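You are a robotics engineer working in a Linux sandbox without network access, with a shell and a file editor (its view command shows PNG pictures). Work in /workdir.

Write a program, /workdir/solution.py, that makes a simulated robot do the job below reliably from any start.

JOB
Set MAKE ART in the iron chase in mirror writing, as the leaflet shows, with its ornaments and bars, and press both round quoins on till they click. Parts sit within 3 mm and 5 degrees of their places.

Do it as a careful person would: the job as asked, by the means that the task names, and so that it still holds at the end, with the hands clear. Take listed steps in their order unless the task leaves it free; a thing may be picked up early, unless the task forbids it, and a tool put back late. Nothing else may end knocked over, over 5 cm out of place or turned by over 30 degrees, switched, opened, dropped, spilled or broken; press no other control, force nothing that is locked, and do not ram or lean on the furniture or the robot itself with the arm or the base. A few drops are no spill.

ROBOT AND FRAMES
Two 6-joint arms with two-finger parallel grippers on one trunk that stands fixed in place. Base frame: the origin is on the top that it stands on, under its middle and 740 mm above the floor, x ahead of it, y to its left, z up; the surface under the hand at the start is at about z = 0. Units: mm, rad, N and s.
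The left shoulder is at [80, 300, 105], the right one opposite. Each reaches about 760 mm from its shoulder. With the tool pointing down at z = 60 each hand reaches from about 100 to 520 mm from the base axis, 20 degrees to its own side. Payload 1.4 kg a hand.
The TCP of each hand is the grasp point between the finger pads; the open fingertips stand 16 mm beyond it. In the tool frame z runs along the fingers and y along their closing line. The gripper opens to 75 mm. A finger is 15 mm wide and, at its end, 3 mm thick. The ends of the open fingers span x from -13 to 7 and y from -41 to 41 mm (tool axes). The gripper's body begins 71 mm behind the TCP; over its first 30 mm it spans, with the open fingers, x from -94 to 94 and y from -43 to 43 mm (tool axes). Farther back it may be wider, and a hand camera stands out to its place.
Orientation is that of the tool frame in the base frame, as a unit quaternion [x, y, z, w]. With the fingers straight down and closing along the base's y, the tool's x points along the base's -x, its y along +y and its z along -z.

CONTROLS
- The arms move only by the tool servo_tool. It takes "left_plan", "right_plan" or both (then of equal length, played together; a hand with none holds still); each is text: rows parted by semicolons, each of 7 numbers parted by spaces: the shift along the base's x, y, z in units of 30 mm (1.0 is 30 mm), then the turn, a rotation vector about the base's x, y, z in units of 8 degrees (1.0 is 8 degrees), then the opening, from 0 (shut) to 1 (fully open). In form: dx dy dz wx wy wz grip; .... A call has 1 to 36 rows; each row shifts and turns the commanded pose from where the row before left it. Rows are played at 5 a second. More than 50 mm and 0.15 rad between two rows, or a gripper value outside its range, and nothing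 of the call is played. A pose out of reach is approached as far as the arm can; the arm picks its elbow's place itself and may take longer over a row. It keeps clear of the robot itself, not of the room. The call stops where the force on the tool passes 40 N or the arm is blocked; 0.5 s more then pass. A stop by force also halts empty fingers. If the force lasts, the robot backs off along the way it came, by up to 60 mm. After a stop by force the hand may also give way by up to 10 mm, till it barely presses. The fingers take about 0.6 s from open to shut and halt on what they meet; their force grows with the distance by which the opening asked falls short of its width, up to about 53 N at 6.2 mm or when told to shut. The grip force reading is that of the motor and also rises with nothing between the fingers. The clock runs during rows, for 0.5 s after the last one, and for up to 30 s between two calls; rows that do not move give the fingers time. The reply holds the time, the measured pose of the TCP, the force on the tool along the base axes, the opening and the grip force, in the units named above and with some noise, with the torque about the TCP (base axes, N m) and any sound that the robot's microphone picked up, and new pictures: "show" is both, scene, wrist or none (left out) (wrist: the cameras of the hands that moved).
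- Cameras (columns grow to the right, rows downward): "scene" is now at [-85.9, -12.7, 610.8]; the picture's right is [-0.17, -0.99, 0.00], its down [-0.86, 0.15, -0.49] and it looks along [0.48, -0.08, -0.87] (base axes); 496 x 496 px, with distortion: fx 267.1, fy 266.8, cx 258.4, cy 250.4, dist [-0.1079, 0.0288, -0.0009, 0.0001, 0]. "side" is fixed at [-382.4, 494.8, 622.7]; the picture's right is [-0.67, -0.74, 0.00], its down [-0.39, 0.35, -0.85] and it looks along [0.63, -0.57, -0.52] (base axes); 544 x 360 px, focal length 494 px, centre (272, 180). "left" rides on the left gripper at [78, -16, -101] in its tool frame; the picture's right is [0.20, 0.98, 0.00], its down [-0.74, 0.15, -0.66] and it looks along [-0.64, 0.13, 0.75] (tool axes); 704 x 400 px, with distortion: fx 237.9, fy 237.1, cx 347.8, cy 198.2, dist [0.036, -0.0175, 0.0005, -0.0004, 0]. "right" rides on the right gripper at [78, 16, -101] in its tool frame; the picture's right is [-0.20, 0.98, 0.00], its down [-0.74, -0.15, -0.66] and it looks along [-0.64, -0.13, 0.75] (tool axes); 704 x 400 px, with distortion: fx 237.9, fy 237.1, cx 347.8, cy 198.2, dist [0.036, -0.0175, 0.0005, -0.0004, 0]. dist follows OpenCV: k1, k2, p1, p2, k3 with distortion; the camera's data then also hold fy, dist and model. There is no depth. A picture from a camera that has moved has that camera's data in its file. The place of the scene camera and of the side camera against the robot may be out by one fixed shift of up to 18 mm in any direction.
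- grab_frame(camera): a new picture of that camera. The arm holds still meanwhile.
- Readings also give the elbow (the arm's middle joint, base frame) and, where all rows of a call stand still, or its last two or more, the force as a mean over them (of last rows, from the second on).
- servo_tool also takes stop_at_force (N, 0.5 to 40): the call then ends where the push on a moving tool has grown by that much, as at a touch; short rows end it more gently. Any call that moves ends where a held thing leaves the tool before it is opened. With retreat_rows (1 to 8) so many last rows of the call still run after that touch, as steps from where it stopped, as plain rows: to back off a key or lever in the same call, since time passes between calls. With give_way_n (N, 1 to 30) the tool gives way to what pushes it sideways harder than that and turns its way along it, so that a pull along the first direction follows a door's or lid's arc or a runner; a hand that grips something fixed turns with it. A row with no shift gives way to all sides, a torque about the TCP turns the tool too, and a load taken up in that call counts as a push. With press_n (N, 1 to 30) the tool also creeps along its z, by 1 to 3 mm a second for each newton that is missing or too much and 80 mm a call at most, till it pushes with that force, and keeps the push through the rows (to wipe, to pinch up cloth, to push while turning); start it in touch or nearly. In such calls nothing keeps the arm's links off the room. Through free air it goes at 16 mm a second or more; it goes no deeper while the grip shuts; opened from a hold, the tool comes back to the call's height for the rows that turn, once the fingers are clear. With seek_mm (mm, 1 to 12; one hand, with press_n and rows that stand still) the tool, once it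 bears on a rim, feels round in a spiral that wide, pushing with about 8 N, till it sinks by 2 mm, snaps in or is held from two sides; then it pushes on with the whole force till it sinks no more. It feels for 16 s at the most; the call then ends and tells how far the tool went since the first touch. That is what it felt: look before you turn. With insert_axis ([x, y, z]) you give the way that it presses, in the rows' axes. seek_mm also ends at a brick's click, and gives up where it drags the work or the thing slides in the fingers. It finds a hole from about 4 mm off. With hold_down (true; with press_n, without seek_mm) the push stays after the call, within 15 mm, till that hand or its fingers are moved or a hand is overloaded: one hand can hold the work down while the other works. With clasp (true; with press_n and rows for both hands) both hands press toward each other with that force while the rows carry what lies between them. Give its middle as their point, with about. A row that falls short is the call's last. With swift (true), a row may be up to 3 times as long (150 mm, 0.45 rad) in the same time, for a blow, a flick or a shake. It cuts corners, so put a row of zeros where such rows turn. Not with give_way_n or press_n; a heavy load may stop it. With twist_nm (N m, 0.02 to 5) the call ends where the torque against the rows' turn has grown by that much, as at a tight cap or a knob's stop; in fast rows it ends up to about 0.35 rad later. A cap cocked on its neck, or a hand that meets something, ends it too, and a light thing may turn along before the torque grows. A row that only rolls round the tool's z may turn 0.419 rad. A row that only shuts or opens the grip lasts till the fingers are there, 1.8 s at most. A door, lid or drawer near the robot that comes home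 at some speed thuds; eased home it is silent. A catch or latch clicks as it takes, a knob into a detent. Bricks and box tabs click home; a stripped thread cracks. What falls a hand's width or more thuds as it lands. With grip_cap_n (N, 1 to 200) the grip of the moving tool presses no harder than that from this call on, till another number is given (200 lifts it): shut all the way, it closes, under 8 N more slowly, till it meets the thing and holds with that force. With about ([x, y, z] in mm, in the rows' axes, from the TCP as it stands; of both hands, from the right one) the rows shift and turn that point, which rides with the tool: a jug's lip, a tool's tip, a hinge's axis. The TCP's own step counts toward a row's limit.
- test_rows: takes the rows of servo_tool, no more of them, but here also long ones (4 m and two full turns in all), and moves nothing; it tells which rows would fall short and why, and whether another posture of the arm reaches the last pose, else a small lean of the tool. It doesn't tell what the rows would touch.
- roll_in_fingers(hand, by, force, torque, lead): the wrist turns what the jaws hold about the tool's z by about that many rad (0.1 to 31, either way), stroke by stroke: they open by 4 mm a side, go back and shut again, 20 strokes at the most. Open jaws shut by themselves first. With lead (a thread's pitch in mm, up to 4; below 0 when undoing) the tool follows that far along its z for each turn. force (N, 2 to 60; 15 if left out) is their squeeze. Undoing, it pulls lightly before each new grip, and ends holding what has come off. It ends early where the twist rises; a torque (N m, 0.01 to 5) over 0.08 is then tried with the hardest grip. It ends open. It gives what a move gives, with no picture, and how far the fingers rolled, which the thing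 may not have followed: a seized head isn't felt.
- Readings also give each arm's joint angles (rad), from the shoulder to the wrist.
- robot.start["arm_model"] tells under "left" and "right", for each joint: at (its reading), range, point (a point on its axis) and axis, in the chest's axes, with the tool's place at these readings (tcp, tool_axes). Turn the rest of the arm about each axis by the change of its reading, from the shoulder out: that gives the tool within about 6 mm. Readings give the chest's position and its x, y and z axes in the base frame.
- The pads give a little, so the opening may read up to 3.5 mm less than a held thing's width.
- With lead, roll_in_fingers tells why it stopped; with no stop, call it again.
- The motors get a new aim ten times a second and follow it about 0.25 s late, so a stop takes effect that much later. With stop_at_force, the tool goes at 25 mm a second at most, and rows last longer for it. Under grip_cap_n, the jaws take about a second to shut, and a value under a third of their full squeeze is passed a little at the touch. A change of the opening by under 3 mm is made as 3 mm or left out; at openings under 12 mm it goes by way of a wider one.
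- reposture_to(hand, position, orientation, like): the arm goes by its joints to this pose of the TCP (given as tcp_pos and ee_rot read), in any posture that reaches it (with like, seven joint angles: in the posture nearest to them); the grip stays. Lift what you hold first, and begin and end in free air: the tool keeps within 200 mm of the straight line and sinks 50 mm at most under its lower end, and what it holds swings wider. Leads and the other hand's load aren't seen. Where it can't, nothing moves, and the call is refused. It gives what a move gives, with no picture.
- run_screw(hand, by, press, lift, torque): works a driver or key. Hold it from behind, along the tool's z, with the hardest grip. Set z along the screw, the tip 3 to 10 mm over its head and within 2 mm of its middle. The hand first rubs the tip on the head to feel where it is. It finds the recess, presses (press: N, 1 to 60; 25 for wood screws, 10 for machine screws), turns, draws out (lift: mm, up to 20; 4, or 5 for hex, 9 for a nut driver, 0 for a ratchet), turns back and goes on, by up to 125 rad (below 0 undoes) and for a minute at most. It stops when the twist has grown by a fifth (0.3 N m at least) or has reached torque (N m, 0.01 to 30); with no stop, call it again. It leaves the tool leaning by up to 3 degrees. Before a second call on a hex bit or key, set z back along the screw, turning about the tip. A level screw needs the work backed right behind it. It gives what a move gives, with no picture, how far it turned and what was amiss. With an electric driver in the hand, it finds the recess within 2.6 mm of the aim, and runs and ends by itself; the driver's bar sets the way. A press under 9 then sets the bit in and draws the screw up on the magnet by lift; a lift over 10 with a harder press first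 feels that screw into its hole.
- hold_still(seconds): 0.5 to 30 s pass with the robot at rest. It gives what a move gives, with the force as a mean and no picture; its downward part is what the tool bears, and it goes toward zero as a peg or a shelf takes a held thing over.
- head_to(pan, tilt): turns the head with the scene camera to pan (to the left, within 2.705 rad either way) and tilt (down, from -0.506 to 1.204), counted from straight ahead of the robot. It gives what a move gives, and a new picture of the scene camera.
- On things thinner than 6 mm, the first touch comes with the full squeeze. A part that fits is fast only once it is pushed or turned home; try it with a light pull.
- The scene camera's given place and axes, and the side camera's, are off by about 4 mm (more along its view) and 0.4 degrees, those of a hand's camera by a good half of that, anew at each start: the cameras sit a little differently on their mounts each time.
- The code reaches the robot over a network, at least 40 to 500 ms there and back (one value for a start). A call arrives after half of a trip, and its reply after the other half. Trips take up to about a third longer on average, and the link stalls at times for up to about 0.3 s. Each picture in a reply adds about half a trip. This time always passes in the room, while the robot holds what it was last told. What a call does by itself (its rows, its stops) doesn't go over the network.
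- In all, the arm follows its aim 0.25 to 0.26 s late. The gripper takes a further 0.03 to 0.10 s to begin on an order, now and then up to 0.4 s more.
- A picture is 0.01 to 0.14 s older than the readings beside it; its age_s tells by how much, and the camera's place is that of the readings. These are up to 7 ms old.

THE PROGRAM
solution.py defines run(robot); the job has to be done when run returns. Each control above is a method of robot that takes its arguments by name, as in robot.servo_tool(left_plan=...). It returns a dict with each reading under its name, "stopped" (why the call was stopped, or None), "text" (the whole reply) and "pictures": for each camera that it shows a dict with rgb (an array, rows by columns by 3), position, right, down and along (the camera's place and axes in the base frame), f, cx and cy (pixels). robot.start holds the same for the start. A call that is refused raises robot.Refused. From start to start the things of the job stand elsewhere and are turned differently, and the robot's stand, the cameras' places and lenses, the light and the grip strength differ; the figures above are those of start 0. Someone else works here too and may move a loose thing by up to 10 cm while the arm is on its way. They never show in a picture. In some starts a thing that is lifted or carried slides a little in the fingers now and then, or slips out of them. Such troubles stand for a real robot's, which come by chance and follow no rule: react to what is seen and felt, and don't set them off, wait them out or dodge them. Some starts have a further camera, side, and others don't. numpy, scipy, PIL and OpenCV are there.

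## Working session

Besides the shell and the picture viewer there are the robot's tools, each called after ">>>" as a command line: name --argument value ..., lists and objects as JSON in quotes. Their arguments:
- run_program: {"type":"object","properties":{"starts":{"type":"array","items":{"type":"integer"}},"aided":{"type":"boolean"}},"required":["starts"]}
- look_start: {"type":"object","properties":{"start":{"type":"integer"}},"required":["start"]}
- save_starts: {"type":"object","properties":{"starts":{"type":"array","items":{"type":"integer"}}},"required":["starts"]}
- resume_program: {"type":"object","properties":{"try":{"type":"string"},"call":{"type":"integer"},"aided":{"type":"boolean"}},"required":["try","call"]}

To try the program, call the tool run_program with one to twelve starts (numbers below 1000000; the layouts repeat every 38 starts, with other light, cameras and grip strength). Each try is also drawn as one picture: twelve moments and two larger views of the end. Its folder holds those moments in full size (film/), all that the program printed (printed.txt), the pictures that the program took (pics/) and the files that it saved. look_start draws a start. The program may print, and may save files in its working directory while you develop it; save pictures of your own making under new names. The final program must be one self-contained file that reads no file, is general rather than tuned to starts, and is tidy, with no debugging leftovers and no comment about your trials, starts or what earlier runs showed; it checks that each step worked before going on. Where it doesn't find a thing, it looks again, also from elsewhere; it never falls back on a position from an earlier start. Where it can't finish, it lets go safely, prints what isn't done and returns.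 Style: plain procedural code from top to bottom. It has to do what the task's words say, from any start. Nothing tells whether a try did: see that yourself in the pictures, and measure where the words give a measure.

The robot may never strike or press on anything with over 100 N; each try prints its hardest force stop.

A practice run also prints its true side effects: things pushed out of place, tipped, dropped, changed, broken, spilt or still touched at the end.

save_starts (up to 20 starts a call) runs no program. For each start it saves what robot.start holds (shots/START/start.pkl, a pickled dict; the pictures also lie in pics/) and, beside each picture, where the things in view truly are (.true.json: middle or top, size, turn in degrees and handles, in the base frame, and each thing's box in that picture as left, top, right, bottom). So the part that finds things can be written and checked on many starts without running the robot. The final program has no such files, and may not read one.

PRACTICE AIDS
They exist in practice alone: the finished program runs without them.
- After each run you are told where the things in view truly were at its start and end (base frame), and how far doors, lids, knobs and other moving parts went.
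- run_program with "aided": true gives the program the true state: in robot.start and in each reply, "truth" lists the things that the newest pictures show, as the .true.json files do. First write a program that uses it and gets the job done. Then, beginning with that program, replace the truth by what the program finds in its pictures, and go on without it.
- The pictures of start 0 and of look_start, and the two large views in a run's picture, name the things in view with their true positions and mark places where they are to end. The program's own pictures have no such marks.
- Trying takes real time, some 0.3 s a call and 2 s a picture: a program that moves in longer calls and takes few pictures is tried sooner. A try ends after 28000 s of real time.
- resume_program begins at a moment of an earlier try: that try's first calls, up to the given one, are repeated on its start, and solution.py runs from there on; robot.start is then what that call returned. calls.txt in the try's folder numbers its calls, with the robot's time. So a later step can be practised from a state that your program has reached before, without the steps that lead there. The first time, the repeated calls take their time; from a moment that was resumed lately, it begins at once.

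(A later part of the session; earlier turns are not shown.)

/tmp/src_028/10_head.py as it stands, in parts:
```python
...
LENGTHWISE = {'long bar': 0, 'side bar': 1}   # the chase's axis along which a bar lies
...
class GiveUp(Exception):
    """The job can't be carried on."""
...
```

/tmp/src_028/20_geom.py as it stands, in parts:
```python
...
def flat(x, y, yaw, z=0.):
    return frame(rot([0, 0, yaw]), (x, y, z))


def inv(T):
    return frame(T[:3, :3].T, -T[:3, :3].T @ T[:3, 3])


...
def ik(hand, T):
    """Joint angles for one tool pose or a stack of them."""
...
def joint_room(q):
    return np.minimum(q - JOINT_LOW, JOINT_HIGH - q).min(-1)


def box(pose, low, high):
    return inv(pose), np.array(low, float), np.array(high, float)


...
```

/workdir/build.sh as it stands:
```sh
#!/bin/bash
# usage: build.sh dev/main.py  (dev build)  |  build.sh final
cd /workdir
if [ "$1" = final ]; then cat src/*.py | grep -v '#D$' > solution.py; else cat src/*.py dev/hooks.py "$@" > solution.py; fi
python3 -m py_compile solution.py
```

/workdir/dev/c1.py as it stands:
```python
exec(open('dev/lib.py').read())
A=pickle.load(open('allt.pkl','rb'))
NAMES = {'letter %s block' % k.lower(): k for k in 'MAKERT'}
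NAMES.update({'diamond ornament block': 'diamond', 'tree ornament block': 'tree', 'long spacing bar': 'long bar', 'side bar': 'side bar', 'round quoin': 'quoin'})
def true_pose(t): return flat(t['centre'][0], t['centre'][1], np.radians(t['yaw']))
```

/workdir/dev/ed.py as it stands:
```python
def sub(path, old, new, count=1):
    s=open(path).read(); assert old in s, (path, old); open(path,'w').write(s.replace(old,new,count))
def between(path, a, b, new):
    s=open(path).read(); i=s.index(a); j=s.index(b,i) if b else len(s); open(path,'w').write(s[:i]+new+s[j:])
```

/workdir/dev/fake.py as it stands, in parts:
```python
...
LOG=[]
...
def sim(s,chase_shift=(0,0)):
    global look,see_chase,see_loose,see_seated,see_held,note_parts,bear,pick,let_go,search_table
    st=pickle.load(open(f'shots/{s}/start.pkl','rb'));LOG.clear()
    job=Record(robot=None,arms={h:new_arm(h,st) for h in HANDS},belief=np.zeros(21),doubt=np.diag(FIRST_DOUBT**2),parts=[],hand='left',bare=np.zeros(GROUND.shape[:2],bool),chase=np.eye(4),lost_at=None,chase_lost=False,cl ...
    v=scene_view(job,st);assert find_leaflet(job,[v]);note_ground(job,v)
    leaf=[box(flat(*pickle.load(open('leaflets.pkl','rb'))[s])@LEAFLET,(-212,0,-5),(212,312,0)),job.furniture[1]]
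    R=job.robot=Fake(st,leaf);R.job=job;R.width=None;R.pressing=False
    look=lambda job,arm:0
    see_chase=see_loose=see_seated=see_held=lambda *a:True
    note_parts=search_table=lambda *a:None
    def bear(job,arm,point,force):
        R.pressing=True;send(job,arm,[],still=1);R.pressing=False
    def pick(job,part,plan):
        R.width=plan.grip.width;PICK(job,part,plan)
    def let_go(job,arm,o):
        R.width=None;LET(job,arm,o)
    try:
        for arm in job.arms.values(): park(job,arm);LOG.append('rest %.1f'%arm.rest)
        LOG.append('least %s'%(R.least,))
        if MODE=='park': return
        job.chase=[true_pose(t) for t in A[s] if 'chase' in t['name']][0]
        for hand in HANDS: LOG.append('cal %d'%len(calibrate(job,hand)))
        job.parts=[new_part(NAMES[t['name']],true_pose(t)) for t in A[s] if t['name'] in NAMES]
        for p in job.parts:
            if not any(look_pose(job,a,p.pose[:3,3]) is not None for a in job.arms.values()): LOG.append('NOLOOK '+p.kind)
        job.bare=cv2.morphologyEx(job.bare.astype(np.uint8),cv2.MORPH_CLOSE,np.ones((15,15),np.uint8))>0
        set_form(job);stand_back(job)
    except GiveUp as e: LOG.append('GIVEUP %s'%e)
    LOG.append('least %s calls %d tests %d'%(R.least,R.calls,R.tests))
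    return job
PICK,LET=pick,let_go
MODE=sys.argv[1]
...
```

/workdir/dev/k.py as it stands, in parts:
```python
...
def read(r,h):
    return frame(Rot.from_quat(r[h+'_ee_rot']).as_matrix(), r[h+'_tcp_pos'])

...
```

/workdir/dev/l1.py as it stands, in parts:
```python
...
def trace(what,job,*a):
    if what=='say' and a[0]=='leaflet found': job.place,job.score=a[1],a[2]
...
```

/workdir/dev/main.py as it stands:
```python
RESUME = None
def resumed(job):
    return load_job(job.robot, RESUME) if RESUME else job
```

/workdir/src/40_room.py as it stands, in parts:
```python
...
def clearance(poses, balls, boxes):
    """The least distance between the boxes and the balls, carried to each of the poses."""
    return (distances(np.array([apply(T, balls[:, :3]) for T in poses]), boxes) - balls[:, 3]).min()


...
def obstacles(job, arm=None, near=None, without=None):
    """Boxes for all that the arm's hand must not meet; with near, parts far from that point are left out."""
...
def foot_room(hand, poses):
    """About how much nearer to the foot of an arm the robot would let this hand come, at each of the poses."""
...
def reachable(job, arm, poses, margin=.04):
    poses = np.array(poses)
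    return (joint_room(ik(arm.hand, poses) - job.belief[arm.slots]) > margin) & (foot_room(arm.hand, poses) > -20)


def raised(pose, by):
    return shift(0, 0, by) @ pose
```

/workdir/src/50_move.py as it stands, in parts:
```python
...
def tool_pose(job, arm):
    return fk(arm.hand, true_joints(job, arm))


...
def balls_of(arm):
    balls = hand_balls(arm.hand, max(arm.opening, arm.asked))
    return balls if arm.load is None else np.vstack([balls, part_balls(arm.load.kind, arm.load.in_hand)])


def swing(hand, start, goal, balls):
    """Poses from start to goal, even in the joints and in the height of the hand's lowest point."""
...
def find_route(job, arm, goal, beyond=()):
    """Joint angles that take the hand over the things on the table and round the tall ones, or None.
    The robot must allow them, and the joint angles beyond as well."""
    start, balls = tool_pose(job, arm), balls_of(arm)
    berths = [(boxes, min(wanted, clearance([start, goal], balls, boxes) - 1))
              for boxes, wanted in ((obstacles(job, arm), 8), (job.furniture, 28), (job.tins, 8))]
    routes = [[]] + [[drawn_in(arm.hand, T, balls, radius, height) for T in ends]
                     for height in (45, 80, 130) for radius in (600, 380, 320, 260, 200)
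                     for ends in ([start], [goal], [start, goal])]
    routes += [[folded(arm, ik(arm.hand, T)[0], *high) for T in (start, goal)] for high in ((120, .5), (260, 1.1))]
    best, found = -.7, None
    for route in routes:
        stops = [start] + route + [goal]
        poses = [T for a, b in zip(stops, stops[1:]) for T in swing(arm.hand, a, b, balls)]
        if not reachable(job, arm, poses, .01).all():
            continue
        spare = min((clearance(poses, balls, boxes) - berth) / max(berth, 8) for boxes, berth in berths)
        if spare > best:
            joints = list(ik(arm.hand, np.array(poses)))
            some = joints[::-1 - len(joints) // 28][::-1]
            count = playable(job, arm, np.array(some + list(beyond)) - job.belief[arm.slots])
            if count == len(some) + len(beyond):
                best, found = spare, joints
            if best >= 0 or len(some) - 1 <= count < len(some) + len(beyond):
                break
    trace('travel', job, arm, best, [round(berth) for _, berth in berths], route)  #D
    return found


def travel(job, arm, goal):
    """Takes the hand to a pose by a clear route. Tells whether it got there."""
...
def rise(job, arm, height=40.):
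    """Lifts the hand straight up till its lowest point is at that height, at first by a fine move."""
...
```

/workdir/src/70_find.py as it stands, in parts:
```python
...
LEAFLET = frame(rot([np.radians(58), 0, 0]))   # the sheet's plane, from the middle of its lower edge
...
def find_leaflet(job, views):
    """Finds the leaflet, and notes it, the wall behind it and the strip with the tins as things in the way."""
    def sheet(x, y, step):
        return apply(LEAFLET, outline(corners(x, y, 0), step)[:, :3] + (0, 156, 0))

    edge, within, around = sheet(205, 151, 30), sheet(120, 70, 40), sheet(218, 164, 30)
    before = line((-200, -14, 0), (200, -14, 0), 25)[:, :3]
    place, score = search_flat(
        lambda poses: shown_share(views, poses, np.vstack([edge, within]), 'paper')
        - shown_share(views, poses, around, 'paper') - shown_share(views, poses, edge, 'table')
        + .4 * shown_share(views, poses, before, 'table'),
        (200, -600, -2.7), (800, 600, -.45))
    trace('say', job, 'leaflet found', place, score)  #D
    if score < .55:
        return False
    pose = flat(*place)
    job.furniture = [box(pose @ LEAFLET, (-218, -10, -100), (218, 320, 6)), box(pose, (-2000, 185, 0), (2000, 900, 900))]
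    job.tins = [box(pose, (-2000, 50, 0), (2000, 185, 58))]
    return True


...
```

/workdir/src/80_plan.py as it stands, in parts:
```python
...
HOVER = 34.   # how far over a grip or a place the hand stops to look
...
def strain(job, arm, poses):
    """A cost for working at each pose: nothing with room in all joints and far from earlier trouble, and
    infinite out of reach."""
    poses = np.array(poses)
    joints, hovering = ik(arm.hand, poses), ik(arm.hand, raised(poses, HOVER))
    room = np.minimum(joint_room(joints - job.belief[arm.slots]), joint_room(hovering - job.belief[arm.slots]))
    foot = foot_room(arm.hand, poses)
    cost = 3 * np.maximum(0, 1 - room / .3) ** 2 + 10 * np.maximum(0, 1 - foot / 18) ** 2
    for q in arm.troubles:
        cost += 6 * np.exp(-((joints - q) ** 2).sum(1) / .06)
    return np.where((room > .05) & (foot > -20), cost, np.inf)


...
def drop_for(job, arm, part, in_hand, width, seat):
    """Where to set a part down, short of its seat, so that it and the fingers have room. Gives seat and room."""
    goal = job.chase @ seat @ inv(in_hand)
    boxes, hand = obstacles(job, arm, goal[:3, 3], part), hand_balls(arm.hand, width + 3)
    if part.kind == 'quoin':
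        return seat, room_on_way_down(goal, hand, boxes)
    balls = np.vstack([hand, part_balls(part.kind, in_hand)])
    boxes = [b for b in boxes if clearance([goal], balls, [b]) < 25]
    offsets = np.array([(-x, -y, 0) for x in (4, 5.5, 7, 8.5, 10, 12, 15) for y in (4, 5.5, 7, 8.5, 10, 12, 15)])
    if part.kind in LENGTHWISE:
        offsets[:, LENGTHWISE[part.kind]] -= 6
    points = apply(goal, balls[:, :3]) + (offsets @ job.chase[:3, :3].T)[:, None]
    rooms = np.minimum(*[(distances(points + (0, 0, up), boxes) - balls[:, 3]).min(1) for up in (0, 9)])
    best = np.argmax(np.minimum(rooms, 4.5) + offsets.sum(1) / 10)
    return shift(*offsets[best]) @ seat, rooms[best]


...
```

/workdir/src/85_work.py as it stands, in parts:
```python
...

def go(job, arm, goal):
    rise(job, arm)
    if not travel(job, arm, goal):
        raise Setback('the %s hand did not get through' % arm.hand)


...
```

View /workdir/v/a.png

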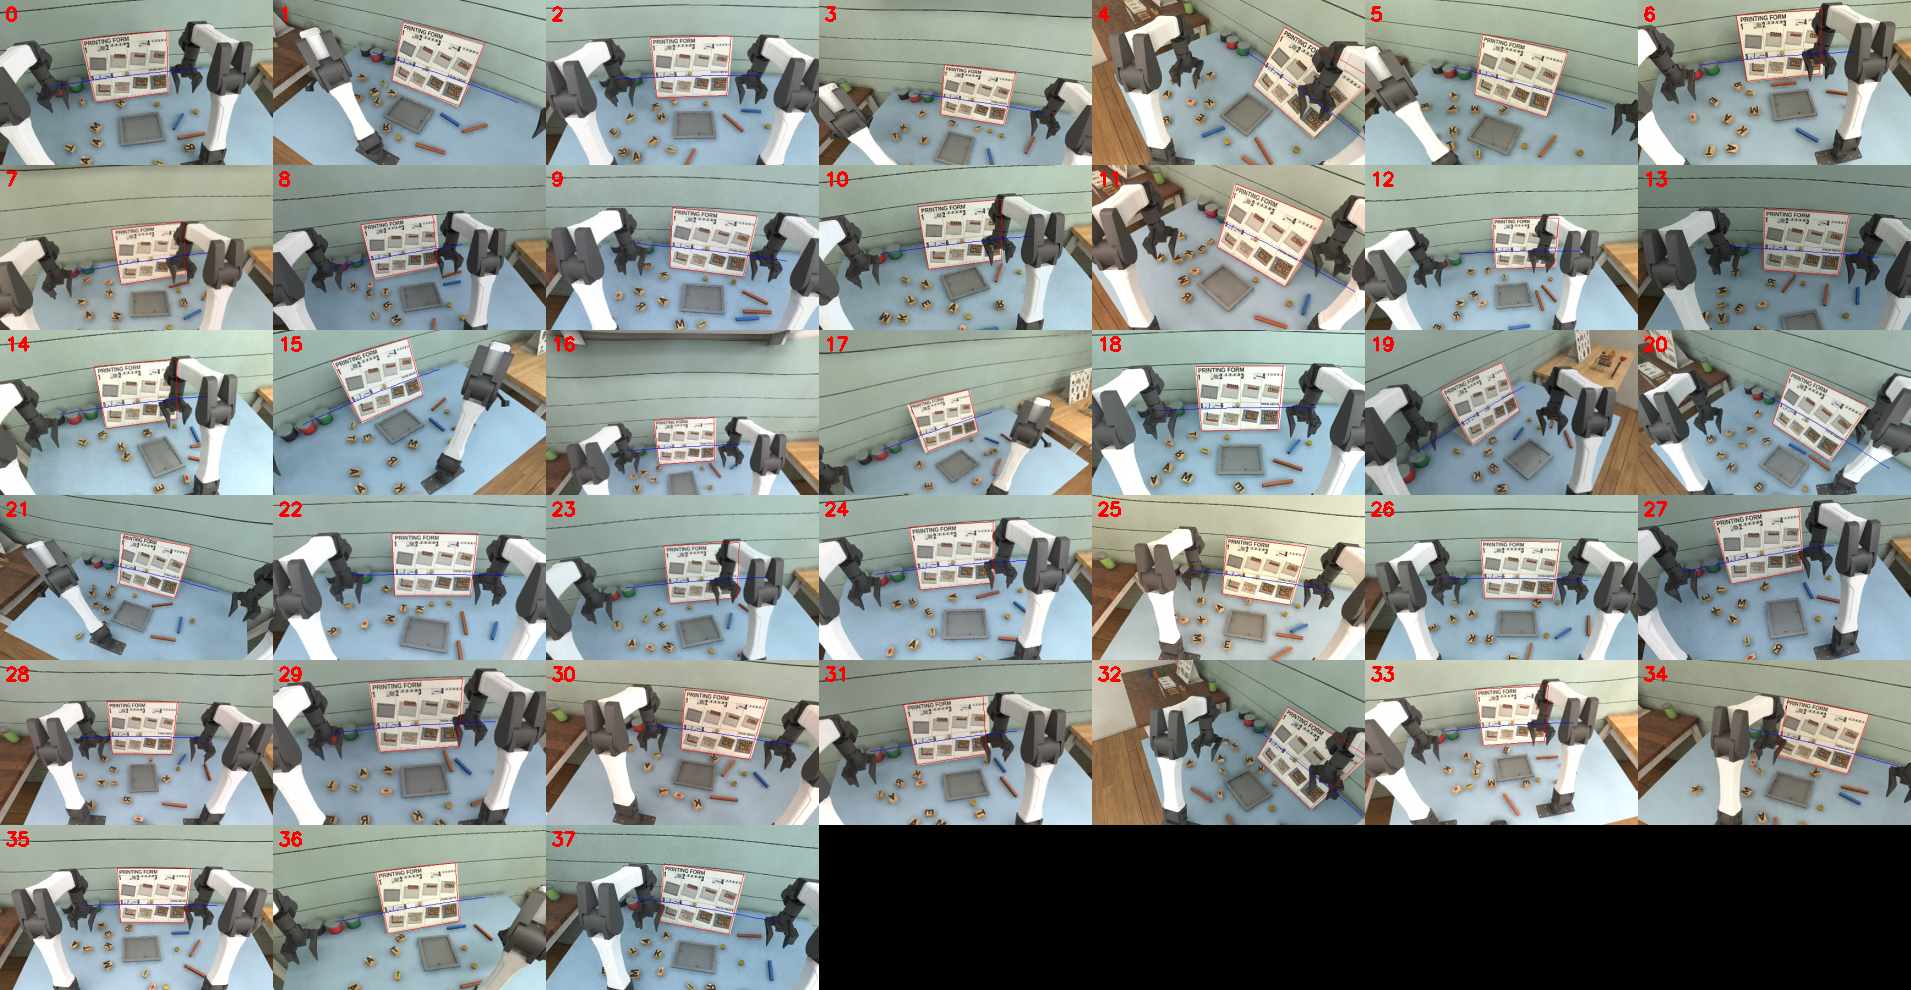

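```bash
cd /workdir; cat runs/028_start20/trace.txt | cut -c1-220 | head -30; cat runs/028_start20/printed.txt; python3 -c "
import pickle
for s in (20,11,32,4,19):
    st=pickle.load(open(f'shots/{s}/start.pkl','rb'));print(s,[(st[h+'_tcp_pos'],st[h+'_joint angles']) for h in ('left','right')])"
```

```text
[1 1s]   send left [398.   295.28 110.13] lag [ 1. -0.  0.  0.  0. -1.] F [0.1, -0.08, -0.05] open 75.1 0.0
[3 4s]   send left [246.25 298.1  141.25] lag [ -2. -17.  21.  -0.   6.  -4.] F [1.93, 0.91, 1.98] open 75.1 0.1
[4 6s]   send right [ 239.53 -467.05  134.03] lag [ 1. -0.  1. -0. -0. -1.] F [-0.08, -0.1, -0.08] open 75.1 0.0
[6 10s]   send right [ 209.22 -411.12  140.05] lag [  7. -10.  12.  -5.  -2.  -8.] F [0.91, -2.28, 1.85] open 75.1 0.0
[7 11s]  look #3 scene
[7 11s] chase found [222.21 -66.7    0.83] 2.0
[7 11s]  fit chase share 0.93 447 d [  0.49   1.93   7.41   0.88  -1.1  -17.02] sd [0.56 0.78 1.59 5.67 5.96 4.47] at [221.11 -65.05   7.41] 46.83
[7 11s] leaflet found [ 377.01 -153.71   -2.44] 1.0377876
[7 11s] STATE end
[7 11s]  travel left 6.68 [8, 28, 8] 0
[8 15s]   send left [213.46 406.47 140.15] lag [  3. -13.  14.  -4.   3.   9.] F [2.39, 0.63, 1.56] open 75.1 0.0
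[9 16s] JUDGE worst 396.21 ['M [388.71  76.74] yaw -119 tilt 0 z [0.0, 23.0]', 'A [ 277.41 -117.61] yaw 134 tilt 0 z [0.0, 23.0]', 'K [212.09 132.07] yaw 15 tilt 0 z [0.0, 23.0]', 'E [ 60.55 126.4 ] yaw -2 tilt 0 z [0.0,
Stopped: the right arm finds no way to its resting place
While clearing the hands: the right arm finds no way to its resting place
Not done: the M of place 1
Not done: the A of place 2
Not done: the K of place 3
Not done: the E of place 4
Not done: the long bar of place 5
Not done: the diamond of place 6
Not done: the A of place 7
Not done: the R of place 8
Not done: the T of place 9
Not done: the tree of place 10
Not done: the long bar of place 11
Not done: the side bar of place 12
Not done: the quoin of place 13
Not done: the quoin of place 14
20 [([397.9, 295.3, 110.1], [0.009, 0.442, 0.0, 1.346, 1.367, 1.564, 0.01]), ([239.5, -467.0, 133.9], [-0.635, 0.003, 0.0, 1.784, 1.328, 1.583, -0.621])]
11 [([397.2, 294.9, 123.4], [0.009, 0.443, 0.0, 1.29, 1.422, 1.562, 0.01]), ([294.0, -373.9, 125.5], [-0.265, 0.061, 0.0, 1.761, 1.323, 1.559, -0.274])]
32 [([397.9, 295.3, 108.4], [0.009, 0.442, 0.0, 1.353, 1.36, 1.562, 0.012]), ([299.5, -242.8, 126.2], [0.195, 0.073, 0.0, 1.747, 1.332, 1.564, 0.194])]
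4 [([395.8, 295.8, 118.1], [0.007, 0.442, 0.0, 1.312, 1.407, 1.566, 0.014]), ([298.2, -243.1, 123.9], [0.194, 0.08, 0.0, 1.751, 1.335, 1.566, 0.211])]
19 [([397.1, 295.2, 108.0], [0.009, 0.442, 0.0, 1.354, 1.361, 1.56, 0.01]), ([397.6, -295.3, 122.1], [0.009, 0.449, 0.0, 1.288, 1.422, 1.562, 0.01])]
```

View /workdir/runs/028_start20/film.png

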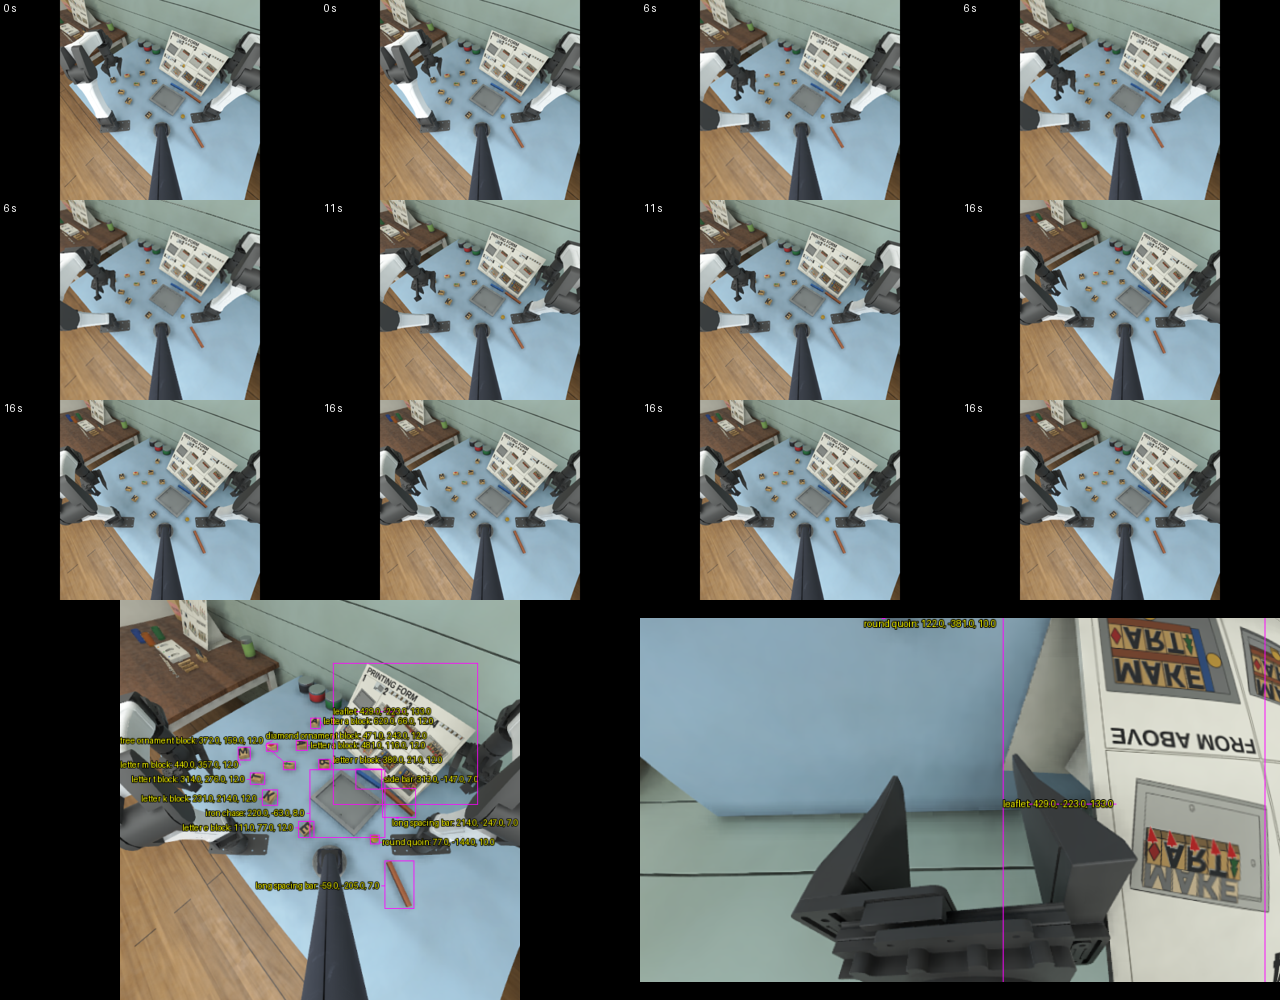

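```bash
cd /workdir; cat > /tmp/e3.py <<'E'
exec(open('dev/ed.py').read())
sub('src/50_move.py', '''              for boxes, wanted in ((obstacles(job, arm), 8), (job.furniture, 28), (job.tins, 8))]''', '''              for boxes, wanted in [(obstacles(job, arm), 8), (job.tins, 8)] + [([b], 28) for b in job.furniture]]''')
sub('src/70_find.py', "box(pose, (-2000, 185, 0), (2000, 900, 900))", "box(pose, (-2000, 205, 0), (2000, 900, 900))")
sub('dev/fake.py', "flat(*pickle.load(open('leaflets.pkl','rb'))[s])@LEAFLET,(-212,0,-5),(212,312,0)),", "inv(job.furniture[0][0]),(-212,0,-5),(212,312,0)),")
E
python3 /tmp/e3.py; export OMP_NUM_THREADS=1 OPENBLAS_NUM_THREADS=1; python3 dev/fake.py park 20 11 4 32 19; (python3 dev/fake.py all 20 4 & python3 dev/fake.py all 15 11; wait)
```

```text
20 rest 0.6 rest -0.9 least (np.float64(-22.1), 2, 'right') 1s
11 rest 0.6 rest -0.6 least (np.float64(31.0), 2, 'right') 1s
4 rest 0.6 rest -0.6 least (np.float64(41.1), 2, 'right') 1s
32 rest 0.6 rest -0.6 least (np.float64(34.9), 2, 'right') 1s
19 rest 0.6 rest -0.6 least (np.float64(58.2), 1, 'left') 1s
15 rest 0.6 rest -0.6 least (np.float64(300.5), 1, 'left') cal 5 cal 5 M:r0 A:r0 K:r0 E:r0 long:r0 diam:r0 A:r0 R:r0 T:r1 tree:r2 long:r2 side:r2 quoi:r0 quoi:r0 least (np.float64(26.6), 241, 'right') calls 378 tests 62 44s
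11 rest 0.6 rest -0.6 least (np.float64(31.0), 2, 'right') cal 5 cal 5 M:l0 A:l0 K:l0 E:l4> E:l0 long:l0 diam:l0 A:l0 R:l0 T:l9> T:l0 tree:l7> tree:l0 long:l2 side:r4 quoi:r1 quoi:r0 least (np.float64(28.7), 274, 'left') calls 417 tests 80 77s
Trying again: the side bar is not in its place
20 rest 0.6 rest -0.9 least (np.float64(-22.1), 2, 'right') cal 5 cal 5 M:l1 A:l1 K:l0 E:l0 long:r1 diam:l1 A:l9> A:l0 R:l0 T:l0 tree:l0 long:r3 side:r2 SETBACK the side bar is not in its place side:r6 quoi:r0 (route r -0.23) quoi:r18> (route r -0.23) (route r -0.16) quoi:r0 least (np.float64(-22.1), 2, 'right') calls 435 tests 346 153s
4 rest 0.6 rest -0.6 least (np.float64(41.1), 2, 'right') cal 5 cal 5 M:l2 A:l0 K:l0 E:l0 long:l0 diam:l0 A:l2 R:l0 T:l10> T:l0 tree:l1 long:l2 side:r3 quoi:r0 quoi:l0 least (np.float64(36.5), 317, 'right') calls 388 tests 81 66s
```

```bash
cd /workdir; cat >> dev/fake.py <<'E'
E
python3 - <<'E'
exec(open('/workdir/dev/ed.py').read())
sub('/workdir/dev/fake.py',"PICK,LET=pick,let_go","""PICK,LET,PLANP=pick,let_go,plan_push
def plan_push(job,part,axis,gap):
    r=PLANP(job,part,axis,gap)
    if r is None: LOG.append('NOPUSH(%d,%.0f)'%(axis,gap))
    elif r[2]<5: LOG.append('(back %.1f ax%d)'%(r[2],axis))
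    return r""")
E
export OMP_NUM_THREADS=1 OPENBLAS_NUM_THREADS=1; (python3 dev/fake.py all 20 $(seq 0 2 18) $(seq 22 2 37) > /tmp/fa.txt 2>&1 &) ; (python3 dev/fake.py all $(seq 1 2 37) > /tmp/fb.txt 2>&1 &); sleep 570; cat /tmp/fa.txt /tmp/fb.txt | sed 's/np.float64//g'
```

```text
Trying again: the side bar is not in its place
20 rest 0.6 rest -0.9 least ((-22.1), 2, 'right') cal 5 cal 5 M:l1 A:l1 K:l0 E:l0 long:r1 diam:l1 A:l9> A:l0 R:l0 T:l0 tree:l0 long:r3 side:r2 NOPUSH(1,21) NOPUSH(1,21) SETBACK the side bar is not in its place side:r6 quoi:r0 (route r -0.23) quoi:r18> (route r -0.23) (route r -0.16) quoi:r0 least ((-22.1), 2, 'right') calls 435 tests 346 136s
0 rest 0.6 rest -0.6 least ((131.0), 2, 'right') cal 5 cal 5 M:r2 A:r1 K:l1 E:l0 long:r0 diam:l1 A:l2 R:r10> R:r0 T:l1 tree:l0 long:r2 side:r2 quoi:r0 quoi:r0 least ((32.6), 66, 'left') calls 394 tests 127 53s
2 rest 0.6 rest -0.6 least ((169.9), 2, 'right') cal 5 cal 5 M:l4> M:r0 A:l1 K:l1 E:l4> E:l0 long:r0 diam:l1 A:l2 R:l4 T:l0 tree:l0 long:r2 side:r2 quoi:r0 quoi:r1 least ((31.5), 174, 'left') calls 401 tests 95 57s
4 rest 0.6 rest -0.6 least ((41.1), 2, 'right') cal 5 cal 5 M:l2 A:l0 K:l0 E:l0 long:l0 diam:l0 A:l2 R:l0 T:l10> T:l0 tree:l1 long:l2 side:r3 quoi:r0 quoi:l0 least ((36.5), 317, 'right') calls 388 tests 81 69s
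6 rest 0.6 rest -0.6 least ((171.5), 2, 'right') cal 5 cal 5 M:r0 A:r0 K:r0 E:l4> E:r0 long:r0 diam:l4> diam:r0 A:r3 R:l4 T:l4> T:r0 tree:r3 long:r2 side:r2 quoi:r0 quoi:r0 least ((55.7), 222, 'left') calls 422 tests 90 53s
8 rest 0.6 rest -0.6 least ((172.6), 2, 'right') cal 5 cal 5 M:r0 A:r1 K:l4 E:l4> E:r0 long:r0 diam:l4> diam:r0 A:r1 R:r0 T:r1 tree:l3> tree:r0 long:r1 side:r2 quoi:r0 quoi:r1 least ((36.4), 162, 'left') calls 421 tests 107 56s
10 rest 0.6 rest -0.6 least ((139.2), 2, 'right') cal 5 cal 5 M:l4> M:r0 A:r0 K:l4> K:r0 E:r0 long:r0 diam:r0 A:l4> A:r0 R:r0 T:l3> T:r0 tree:l2 long:r2 side:r2 quoi:r0 quoi:r0 least ((54.8), 348, 'right') calls 446 tests 122 55s
12 rest 0.6 rest -0.6 least ((156.5), 2, 'right') cal 5 cal 5 M:r1 A:l4> A:r0 K:r7> K:r0 E:l4> E:r0 long:r0 diam:r0 A:l6> A:r0 R:r2 T:r1 tree:r1 long:r1 side:r2 quoi:r0 quoi:r0 least ((17.1), 79, 'right') calls 430 tests 112 52s
Trying again: the side bar is not in its place
1 rest 0.6 rest -0.6 least ((203.0), 2, 'right') cal 5 cal 5 M:l0 A:l0 K:l0 E:l0 long:l0 diam:l5 A:l2 R:l1 T:l0 tree:l0 long:l2 side:l2 NOPUSH(1,21) NOPUSH(1,21) SETBACK the side bar is not in its place side:l5 quoi:l0 quoi:l0 least ((28.9), 258, 'left') calls 409 tests 108 78s
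Trying again: the side bar is not in its place
3 rest 0.6 rest -0.6 least ((183.4), 2, 'right') cal 5 cal 5 M:l2 A:l0 K:l0 E:l0 long:l0 diam:l10 A:l1 R:l0 T:l0 tree:l1 long:r3 side:l2 NOPUSH(1,21) NOPUSH(1,21) SETBACK the side bar is not in its place side:l6 quoi:r1 quoi:r1 least ((35.9), 98, 'left') calls 424 tests 120 91s
5 rest 0.6 rest -0.6 least ((178.7), 2, 'right') cal 5 cal 5 M:l0 A:l0 K:l0 E:l0 long:l0 diam:l0 A:l0 R:l0 T:l2 tree:l1 long:l2 side:l2 quoi:l0 (route l -0.70) CANNOT work at left [240.3  206.83  30.26] [-0.54 -0.43  0.98 -0.93  0 quoi:l3 least ((20.5), 108, 'left') calls 414 tests 165 63s
7 rest 0.6 rest -0.6 least ((157.9), 2, 'right') cal 5 cal 5 M:r0 A:l3> A:r0 K:r2 E:l4> E:r0 long:r0 diam:l6> diam:r0 A:l4> A:r0 R:r0 T:l4 tree:r0 long:r1 side:r2 quoi:r0 quoi:r0 least ((30.7), 174, 'left') calls 434 tests 97 59s
9 rest 0.6 rest -0.6 least ((126.4), 2, 'right') cal 5 cal 5 M:r0 A:r1 K:l1 E:l1 long:r0 diam:l1 A:l1 R:l0 T:l0 tree:l0 long:r2 side:r2 quoi:r0 quoi:r1 least ((34.7), 349, 'right') calls 383 tests 76 45s
11 rest 0.6 rest -0.6 least ((31.0), 2, 'right') cal 5 cal 5 M:l0 A:l0 K:l0 E:l4> E:l0 long:l0 diam:l0 A:l0 R:l0 T:l9> T:l0 tree:l7> tree:l0 long:l2 side:r4 quoi:r1 quoi:r0 least ((28.7), 274, 'left') calls 417 tests 80 72s
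Trying again: the side bar is not in its place
13 rest 0.6 rest -0.6 least ((152.5), 2, 'right') cal 5 cal 5 M:l0 A:l0 K:l0 E:l0 long:r0 diam:l0 A:l0 R:l0 T:l0 tree:l0 long:l2 side:r2 NOPUSH(1,21) NOPUSH(1,21) SETBACK the side bar is not in its place side:r6 quoi:r0 (route r -0.70) CANNOT work at right [149.05 -24.49  29.  ] [ 1.33  0.27  0.33 -0.6  - quoi:r1 least ((54.8), 69, 'left') calls 417 tests 349 124s
```

```bash
cd /workdir; python3 - <<'E'
exec(open('/workdir/dev/ed.py').read())
sub('src/80_plan.py',"""    offsets = np.array([(-x, -y, 0) for x in (4, 5.5, 7, 8.5, 10, 12, 15) for y in (4, 5.5, 7, 8.5, 10, 12, 15)])
    if part.kind in LENGTHWISE:
        offsets[:, LENGTHWISE[part.kind]] -= 6
""","""    gaps = [(9.5, 11, 12.5) if axis == LENGTHWISE.get(part.kind) else (4, 5.5, 7, 8.5, 10, 12, 15) for axis in (0, 1)]
    offsets = np.array([(-x, -y, 0) for x in gaps[0] for y in gaps[1]])
""")
E
sleep 560; cat /tmp/fa.txt /tmp/fb.txt | sed 's/np.float64//g' | awk '$1>13 && $1!=20' | grep -v Trying | cut -d' ' -f1,10-
```

```text
14 cal 5 cal 5 M:r0 A:r0 K:r0 E:r0 long:r0 diam:r6 A:r2 R:r3 T:l4> T:r0 tree:r1 long:r2 side:r2 quoi:r0 quoi:r1 least ((35.0), 361, 'right') calls 412 tests 200 48s
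16 cal 5 cal 5 M:l1 A:l0 K:l2 E:l0 long:r1 diam:l1 A:l2 R:l0 T:l0 tree:r0 long:r2 side:r2 quoi:r0 quoi:r0 least ((42.7), 98, 'left') calls 384 tests 67 46s
18 cal 5 cal 5 M:r2 A:l1 K:l1 E:l0 long:r0 diam:l1 A:l1 R:l0 T:l0 tree:l0 long:r2 side:r2 quoi:r0 quoi:l1 least ((29.9), 220, 'left') calls 376 tests 78 45s
22 cal 5 cal 5 M:l2 A:r1 K:r1 E:l1 long:r0 diam:l1 A:l7> A:l0 R:l0 T:l0 tree:l0 long:r2 side:r2 quoi:r0 quoi:r1 least ((16.6), 174, 'left') calls 381 tests 66 51s
24 cal 5 cal 5 M:l4> M:r0 A:r0 K:r1 E:r2 long:r0 diam:l2 A:r1 R:l4> R:r0 T:r0 tree:r3> tree:r0 long:r4 side:r2 quoi:r0 quoi:r0 least ((73.5), 186, 'right') calls 411 tests 143 57s
26 cal 5 cal 5 M:r0 A:l1 K:l1 E:l0 long:r0 diam:r3 A:l1 R:r0 T:r0 tree:l1 long:r2 side:r2 quoi:r0 quoi:r0 least ((29.7), 360, 'right') calls 378 tests 83 47s
28 cal 5 cal 5 M:l0 A:l0 K:r0 E:l1 long:r0 diam:l8 A:l11> A:l0 R:r1 T:l0 tree:l1 long:r2 side:r2 quoi:r1 quoi:r1 least ((56.9), 18, 'left') calls 384 tests 105 50s
30 cal 5 cal 5 M:l3 A:l0 K:l0 E:l1 long:l0 diam:l0 A:l1 R:r5> R:l0 T:l0 tree:l0 long:r2 side:r4 quoi:l2 quoi:r1 least ((36.4), 204, 'right') calls 405 tests 89 45s
32 cal 5 cal 5 M:l3 A:l0 K:l1 E:l4 long:l0 diam:l0 A:l0 R:l6 T:l0 tree:l0 long:l1 side:l3 quoi:l0 quoi:r0 least ((26.5), 389, 'right') calls 407 tests 65 63s
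15 cal 5 cal 5 M:r0 A:r0 K:r0 E:r0 long:r0 diam:r0 A:r0 R:r0 T:r1 tree:r2 long:r2 side:r2 quoi:r0 quoi:r0 least ((26.6), 241, 'right') calls 378 tests 62 43s
17 cal 5 cal 5 M:r0 A:r0 K:r0 E:r0 long:r0 diam:r0 A:r1 R:r0 T:r0 tree:r0 long:r4 side:r2 NOPUSH(1,21) NOPUSH(1,21) SETBACK the side bar is not in its place side:r6 quoi:r0 quoi:r1 least ((59.6), 386, 'right') calls 404 tests 74 74s
19 cal 5 cal 5 M:r0 A:r0 K:r0 E:r1 long:r0 diam:r0 A:r0 R:r0 T:r1 tree:l4> tree:r0 long:r4 side:r3 quoi:r1 (route r -0.70) CANNOT work at right [ 312.74 -239.26   30.01] [ 0.24 -0.32  0.96 -1.2 quoi:r3 least ((51.3), 259, 'left') calls 407 tests 67 53s
21 cal 5 cal 5 M:l0 A:l0 K:l0 E:l4 long:l0 diam:l0 A:l0 R:l0 T:l0 tree:l0 long:l2 side:l2 quoi:l0 (route l -0.70) CANNOT work at left [213.2  226.56  30.17] [-0.46 -0.45  0.97 -0.77  0 quoi:l1 least ((42.9), 43, 'left') calls 425 tests 276 54s
23 cal 5 cal 5 M:r0 A:r2 K:r0 E:r0 long:r0 diam:r0 A:l4 R:r0 T:l2 tree:l1 long:r2 side:r2 quoi:r0 quoi:r0 least ((37.1), 375, 'right') calls 398 tests 76 50s
25 cal 5 cal 5 M:l4> M:r0 A:l1 K:l0 E:l0 long:r0 diam:l1 A:l0 R:l0 T:l0 tree:l1 long:r2 side:r2 quoi:r0 quoi:r0 least ((32.3), 371, 'right') calls 389 tests 118 49s
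27 cal 5 cal 5 M:l1 A:l0 K:l0 E:l1 long:r0 diam:r0 A:r1 R:r1 T:l1 tree:r0 long:r1 side:r2 quoi:r0 quoi:r0 least ((51.6), 220, 'left') calls 378 tests 211 54s
29 cal 5 cal 5 M:r0 A:r1 K:r0 E:l14> E:r0 long:r0 diam:r0 A:l1 R:l1 T:l0 tree:l0 long:r2 side:r2 quoi:r0 quoi:r0 least ((67.1), 127, 'right') calls 409 tests 114 52s
31 cal 5 cal 5 M:r0 A:r0 K:l4> K:r0 E:r0 long:r0 diam:l1 A:l2 (route l -0.70) SETBACK the left hand did not get through A:l1 (route l -0.70) SETBACK the left hand did not get through A:l1 (route l -0.70) SETBACK the left hand did not get through A:l1 (route l -0.70) SETBACK the left hand did not get through A:l1 (route l -0.70) SETBACK the left hand did not get through A:l1 (route l -0.70) SETBACK the left hand did not get through A:l1 (route l -0.70) SETBACK the left hand did not get through A:l1 (route l -0.70) SETBACK the left hand did not get through A:l1 (route l -0.70) SETBACK the left hand did not get through A:l1 (route l -0.70) SETBACK the left hand did not get through A:l1 (route l -0.70) SETBACK the left hand did not get through A:l1 (route l -0.70) SETBACK the left hand did not get through A:l1 (route l -0.70) SETBACK the left hand did not get through A:l1 (route l -0.70) SETBACK the left hand did not get through A:l1 (route l -0.70) SETBACK the left hand did not get through A:l1 (route l -0.70) SETBACK the left hand did not get through A:l1 (route l -0.70) SETBACK the left hand did not get through A:l1 (route l -0.70) SETBACK the left hand did not get through A:l1 (route l -0.70) SETBACK the left hand did not get through A:l1 (route l -0.70) SETBACK the left hand did not get through A:l1 (route l -0.70) SETBACK the left hand did not get through A:l1 (route l -0.70) SETBACK the left hand did not get through A:l1 (route l -0.70) SETBACK the left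 hand did not get through A:l1 (route l -0.70) SETBACK the left hand did not get through A:l1 (route l -0.70) SETBACK the left hand did not get through GIVEUP too many setbacks least ((70.7), 66, 'left') calls 516 tests 54 68s
33 cal 5 cal 5 M:r0 A:r1 K:l4> K:r0 E:r0 long:r0 diam:r2 A:l4> A:r0 R:r2 T:l3> T:r0 tree:r1 long:r1 side:r2 quoi:r0 quoi:r0 least ((55.6), 221, 'right') calls 418 tests 88 57s
35 cal 5 cal 5 M:r1 A:l1 K:l0 E:l0 long:r0 diam:r0 A:l1 R:l1 T:l0 tree:r1 long:r2 side:r2 quoi:l0 quoi:r0 least ((48.0), 204, 'left') calls 378 tests 82 45s
```

```bash
cd /workdir; tail -3 /tmp/fa.txt /tmp/fb.txt | cut -c1-250| grep '^3[4-7]'; cat > dev/d31.py <<'E'
import sys;sys.argv=['x','lib']
exec(open('dev/fake.py').read())
GO=go
def go(job,arm,goal):
    try: GO(job,arm,goal)
    except Setback:
        start,balls=tool_pose(job,arm),balls_of(arm)
        print('load',arm.load is not None,ik(arm.hand,start),ik(arm.hand,goal),start[:3,3],goal[:3,3])
        P=swing(arm.hand,start,goal,balls);print(reachable(job,arm,P,.01),joint_room(ik(arm.hand,np.array(P))),[round(clearance([T],balls,obstacles(job,arm))) for T in P])
        print([round(clearance([start,goal],balls,[b])) for b in obstacles(job,arm)])
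        raise GiveUp('x')
sim(31)
E
python3 dev/d31.py
```

```text
load True [-0.27  0.14  0.33 -0.65 -0.22 -0.88] [-0.86  1.17 -1.33 -0.05 -0.19 -0.73] [364.45 214.39  63.26] [395.92 -91.98  63.15]
[ True  True  True  True  True  True  True  True  True  True  True  True False] [ 0.59  0.57  0.55  0.51  0.48  0.44  0.4   0.35  0.3   0.25  0.19  0.07 -0.16] [23, 17, 17, 21, 40, 65, 68, 46, 29, 12, 12, 12, 12]
[169, 335, 294, 282, 294, 282, 298, 307, 323, 298, 320, 180, 220, 243, 273, 71, 41, 36, 120, 213, 105, 29, 27, 27, 30, 54, 13, 47, 169, 34, 22, 344, 242, 110, 184]tail: option used in invalid context -- 3
```

```bash
cd /workdir; grep -h '^3[4-7]' /tmp/fa.txt /tmp/fb.txt | sed 's/np.float64//g' | cut -d' ' -f1,10- | cut -c1-300; python3 - <<'E'
exec(open('/workdir/dev/ed.py').read())
between('src/80_plan.py',"    poses = np.array(poses)\n    joints, hovering","    for q in arm.troubles","""    poses, offsets = np.array(poses), job.belief[arm.slots]
    joints, hovering = ik(arm.hand, poses), raised(poses, HOVER)
    room = np.minimum(joint_room(joints - offsets), joint_room(ik(arm.hand, hovering) - offsets))
    hovering[:, :2, 3] += 16 * np.c_[np.cos(joints[:, 0]), np.sin(joints[:, 0])]
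    leeway, foot = np.minimum(room, joint_room(ik(arm.hand, hovering) - offsets)), foot_room(arm.hand, poses)
    cost = 3 * np.maximum(0, 1 - leeway / .3) ** 2 + 10 * np.maximum(0, 1 - foot / 18) ** 2
""")
sub('src/85_work.py',"""def go(job, arm, goal):
    rise(job, arm)
    if not travel(job, arm, goal):
""","""def go_over(job, arm, goal, height=HOVER):
    rise(job, arm)
    if not travel(job, arm, raised(goal, height)):
        arm.troubles.append(ik(arm.hand, goal))
""")
import re
for f in ('src/85_work.py','src/87_quoin.py'):
    s=open(f).read()
    s=re.sub(r'go\(job, arm, raised\((.*), HOVER\)\)',r'go_over(job, arm, \1)',s)
    s=re.sub(r'go\(job, arm, raised\((.*), (\d+)\)\)',r'go_over(job, arm, \1, \2)',s)
    open(f,'w').write(s)
E
grep -n "go_over\| go(" src/*.py;  export OMP_NUM_THREADS=1 OPENBLAS_NUM_THREADS=1; (python3 dev/fake.py all 31 1 3 & python3 dev/fake.py all 13 17 20; wait) | sed 's/np.float64//g' | cut -d' ' -f1,10- | cut -c1-400
```

```text
35 cal 5 cal 5 M:r1 A:l1 K:l0 E:l0 long:r0 diam:r0 A:l1 R:l1 T:l0 tree:r1 long:r2 side:r2 quoi:l0 quoi:r0 least ((48.0), 204, 'left') calls 378 tests 82 45s
37 cal 5 cal 5 M:l5> M:l0 A:l0 K:l0 E:l0 long:l0 diam:l0 A:l0 R:l0 T:l2 tree:l0 long:r7 side:r4 quoi:l2 quoi:r0 least ((44.7), 320, 'right') calls 421 tests 98 62s
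src/85_work.py:7:def go_over(job, arm, goal, height=HOVER):
src/85_work.py:28:    go_over(job, arm, part.pose @ grip.pose)
src/85_work.py:60:    go_over(job, arm, spot @ inv(part.in_hand))
src/85_work.py:98:    go_over(job, arm, job.chase @ drop @ inv(part.in_hand))
src/85_work.py:156:    go_over(job, arm, job.chase @ behind, 26)
src/87_quoin.py:45:    go_over(job, arm, job.chase @ seat @ inv(part.in_hand))
src/87_quoin.py:80:    go_over(job, arm, pose, 20)
31 cal 5 cal 5 M:r0 A:r1 K:l4> K:r0 E:r0 long:r0 diam:l2 A:l2 R:l4> R:r0 T:r0 tree:l4> tree:r0 long:r2 side:r2 quoi:r0 quoi:r0 least ((60.9), 408, 'right') calls 426 tests 100 68s
13 cal 5 cal 5 M:l1 A:l1 K:l0 E:l1 long:r0 diam:l0 A:l0 R:l0 T:l0 tree:l0 long:l2 side:r2 quoi:r0 quoi:r1 least ((54.8), 69, 'left') calls 400 tests 333 96s
1 cal 5 cal 5 M:l0 A:l0 K:l0 E:l0 long:l0 diam:l5 A:l2 R:l1 T:l0 tree:l0 long:l2 side:l2 quoi:l0 quoi:l0 least ((28.9), 258, 'left') calls 385 tests 113 81s
17 cal 5 cal 5 M:r0 A:r0 K:r0 E:r0 long:r0 diam:r0 A:r1 R:r0 T:r0 tree:r0 long:r4 side:r3 quoi:r0 quoi:r1 least ((59.6), 361, 'right') calls 379 tests 74 63s
3 cal 5 cal 5 M:l2 A:l0 K:l0 E:l0 long:l1 diam:l10 A:l1 R:l0 T:l0 tree:l2 long:r3 side:l3 quoi:r2 quoi:r1 least ((38.5), 98, 'left') calls 408 tests 120 74s
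20 cal 5 cal 5 M:l1 A:l1 K:l0 E:l0 long:r1 diam:l1 A:l9> A:l0 R:l0 T:l0 tree:l0 long:r3 side:r1 quoi:r0 (route r -0.23) quoi:r18> (route r -0.23) (route r -0.16) quoi:r0 least ((-22.1), 2, 'right') calls 411 tests 331 112s
```

```bash
cd /workdir; cat /tmp/fa.txt | tail -n 3 | sed 's/np.float64//g' | cut -d' ' -f1,10- | cut -c1-300; ./build.sh dev/main.py; cat > dev/sum.py <<'E'
import re,glob,sys,collections
for d in sorted(glob.glob(f'/workdir/runs/{sys.argv[1]}_*'),key=lambda d:int(d.split('start')[1])):
    try: t=open(d+'/trace.txt').read()
    except OSError: print(d.split('_')[-1],open(d+'/printed.txt').read()[-300:]);continue
    last=re.findall(r'^\[(\d+) (\d+)s\]',t,re.M)[-1]
    sb=collections.Counter(re.findall(r'SETBACK (.*)',t))
    pecks=[s.count('] peck') for s in t.split('PLAN quoin')[1:]]
    j=re.findall(r'JUDGE (.*)',t)
    print(d.split('_')[-1],last,'picks',t.count('PLAN'),'pecks',pecks,'barred',t.count('BARRED'),'cannot',t.count('CANNOT'),'blocked',t.count('BLOCKED'),'uns',t.count('UNSETTLED'),'stops',len(re.findall('stopped in|out of reach',t)),'thud',t.count('thud'),dict(sb),j[0][:200] if j else '')
E
```

```text
28 cal 5 cal 5 M:l0 A:l0 K:r0 E:l1 long:r0 diam:l8 A:l11> A:l0 R:r1 T:l0 tree:l1 long:r2 side:r2 quoi:r1 quoi:r1 least ((56.9), 18, 'left') calls 384 tests 105 50s
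30 cal 5 cal 5 M:l3 A:l0 K:l0 E:l1 long:l0 diam:l0 A:l1 R:r5> R:l0 T:l0 tree:l0 long:r2 side:r4 quoi:l2 quoi:r1 least ((36.4), 204, 'right') calls 405 tests 89 45s
32 cal 5 cal 5 M:l3 A:l0 K:l1 E:l4 long:l0 diam:l0 A:l0 R:l6 T:l0 tree:l0 long:l1 side:l3 quoi:l0 quoi:r0 least ((26.5), 389, 'right') calls 407 tests 65 63s
```

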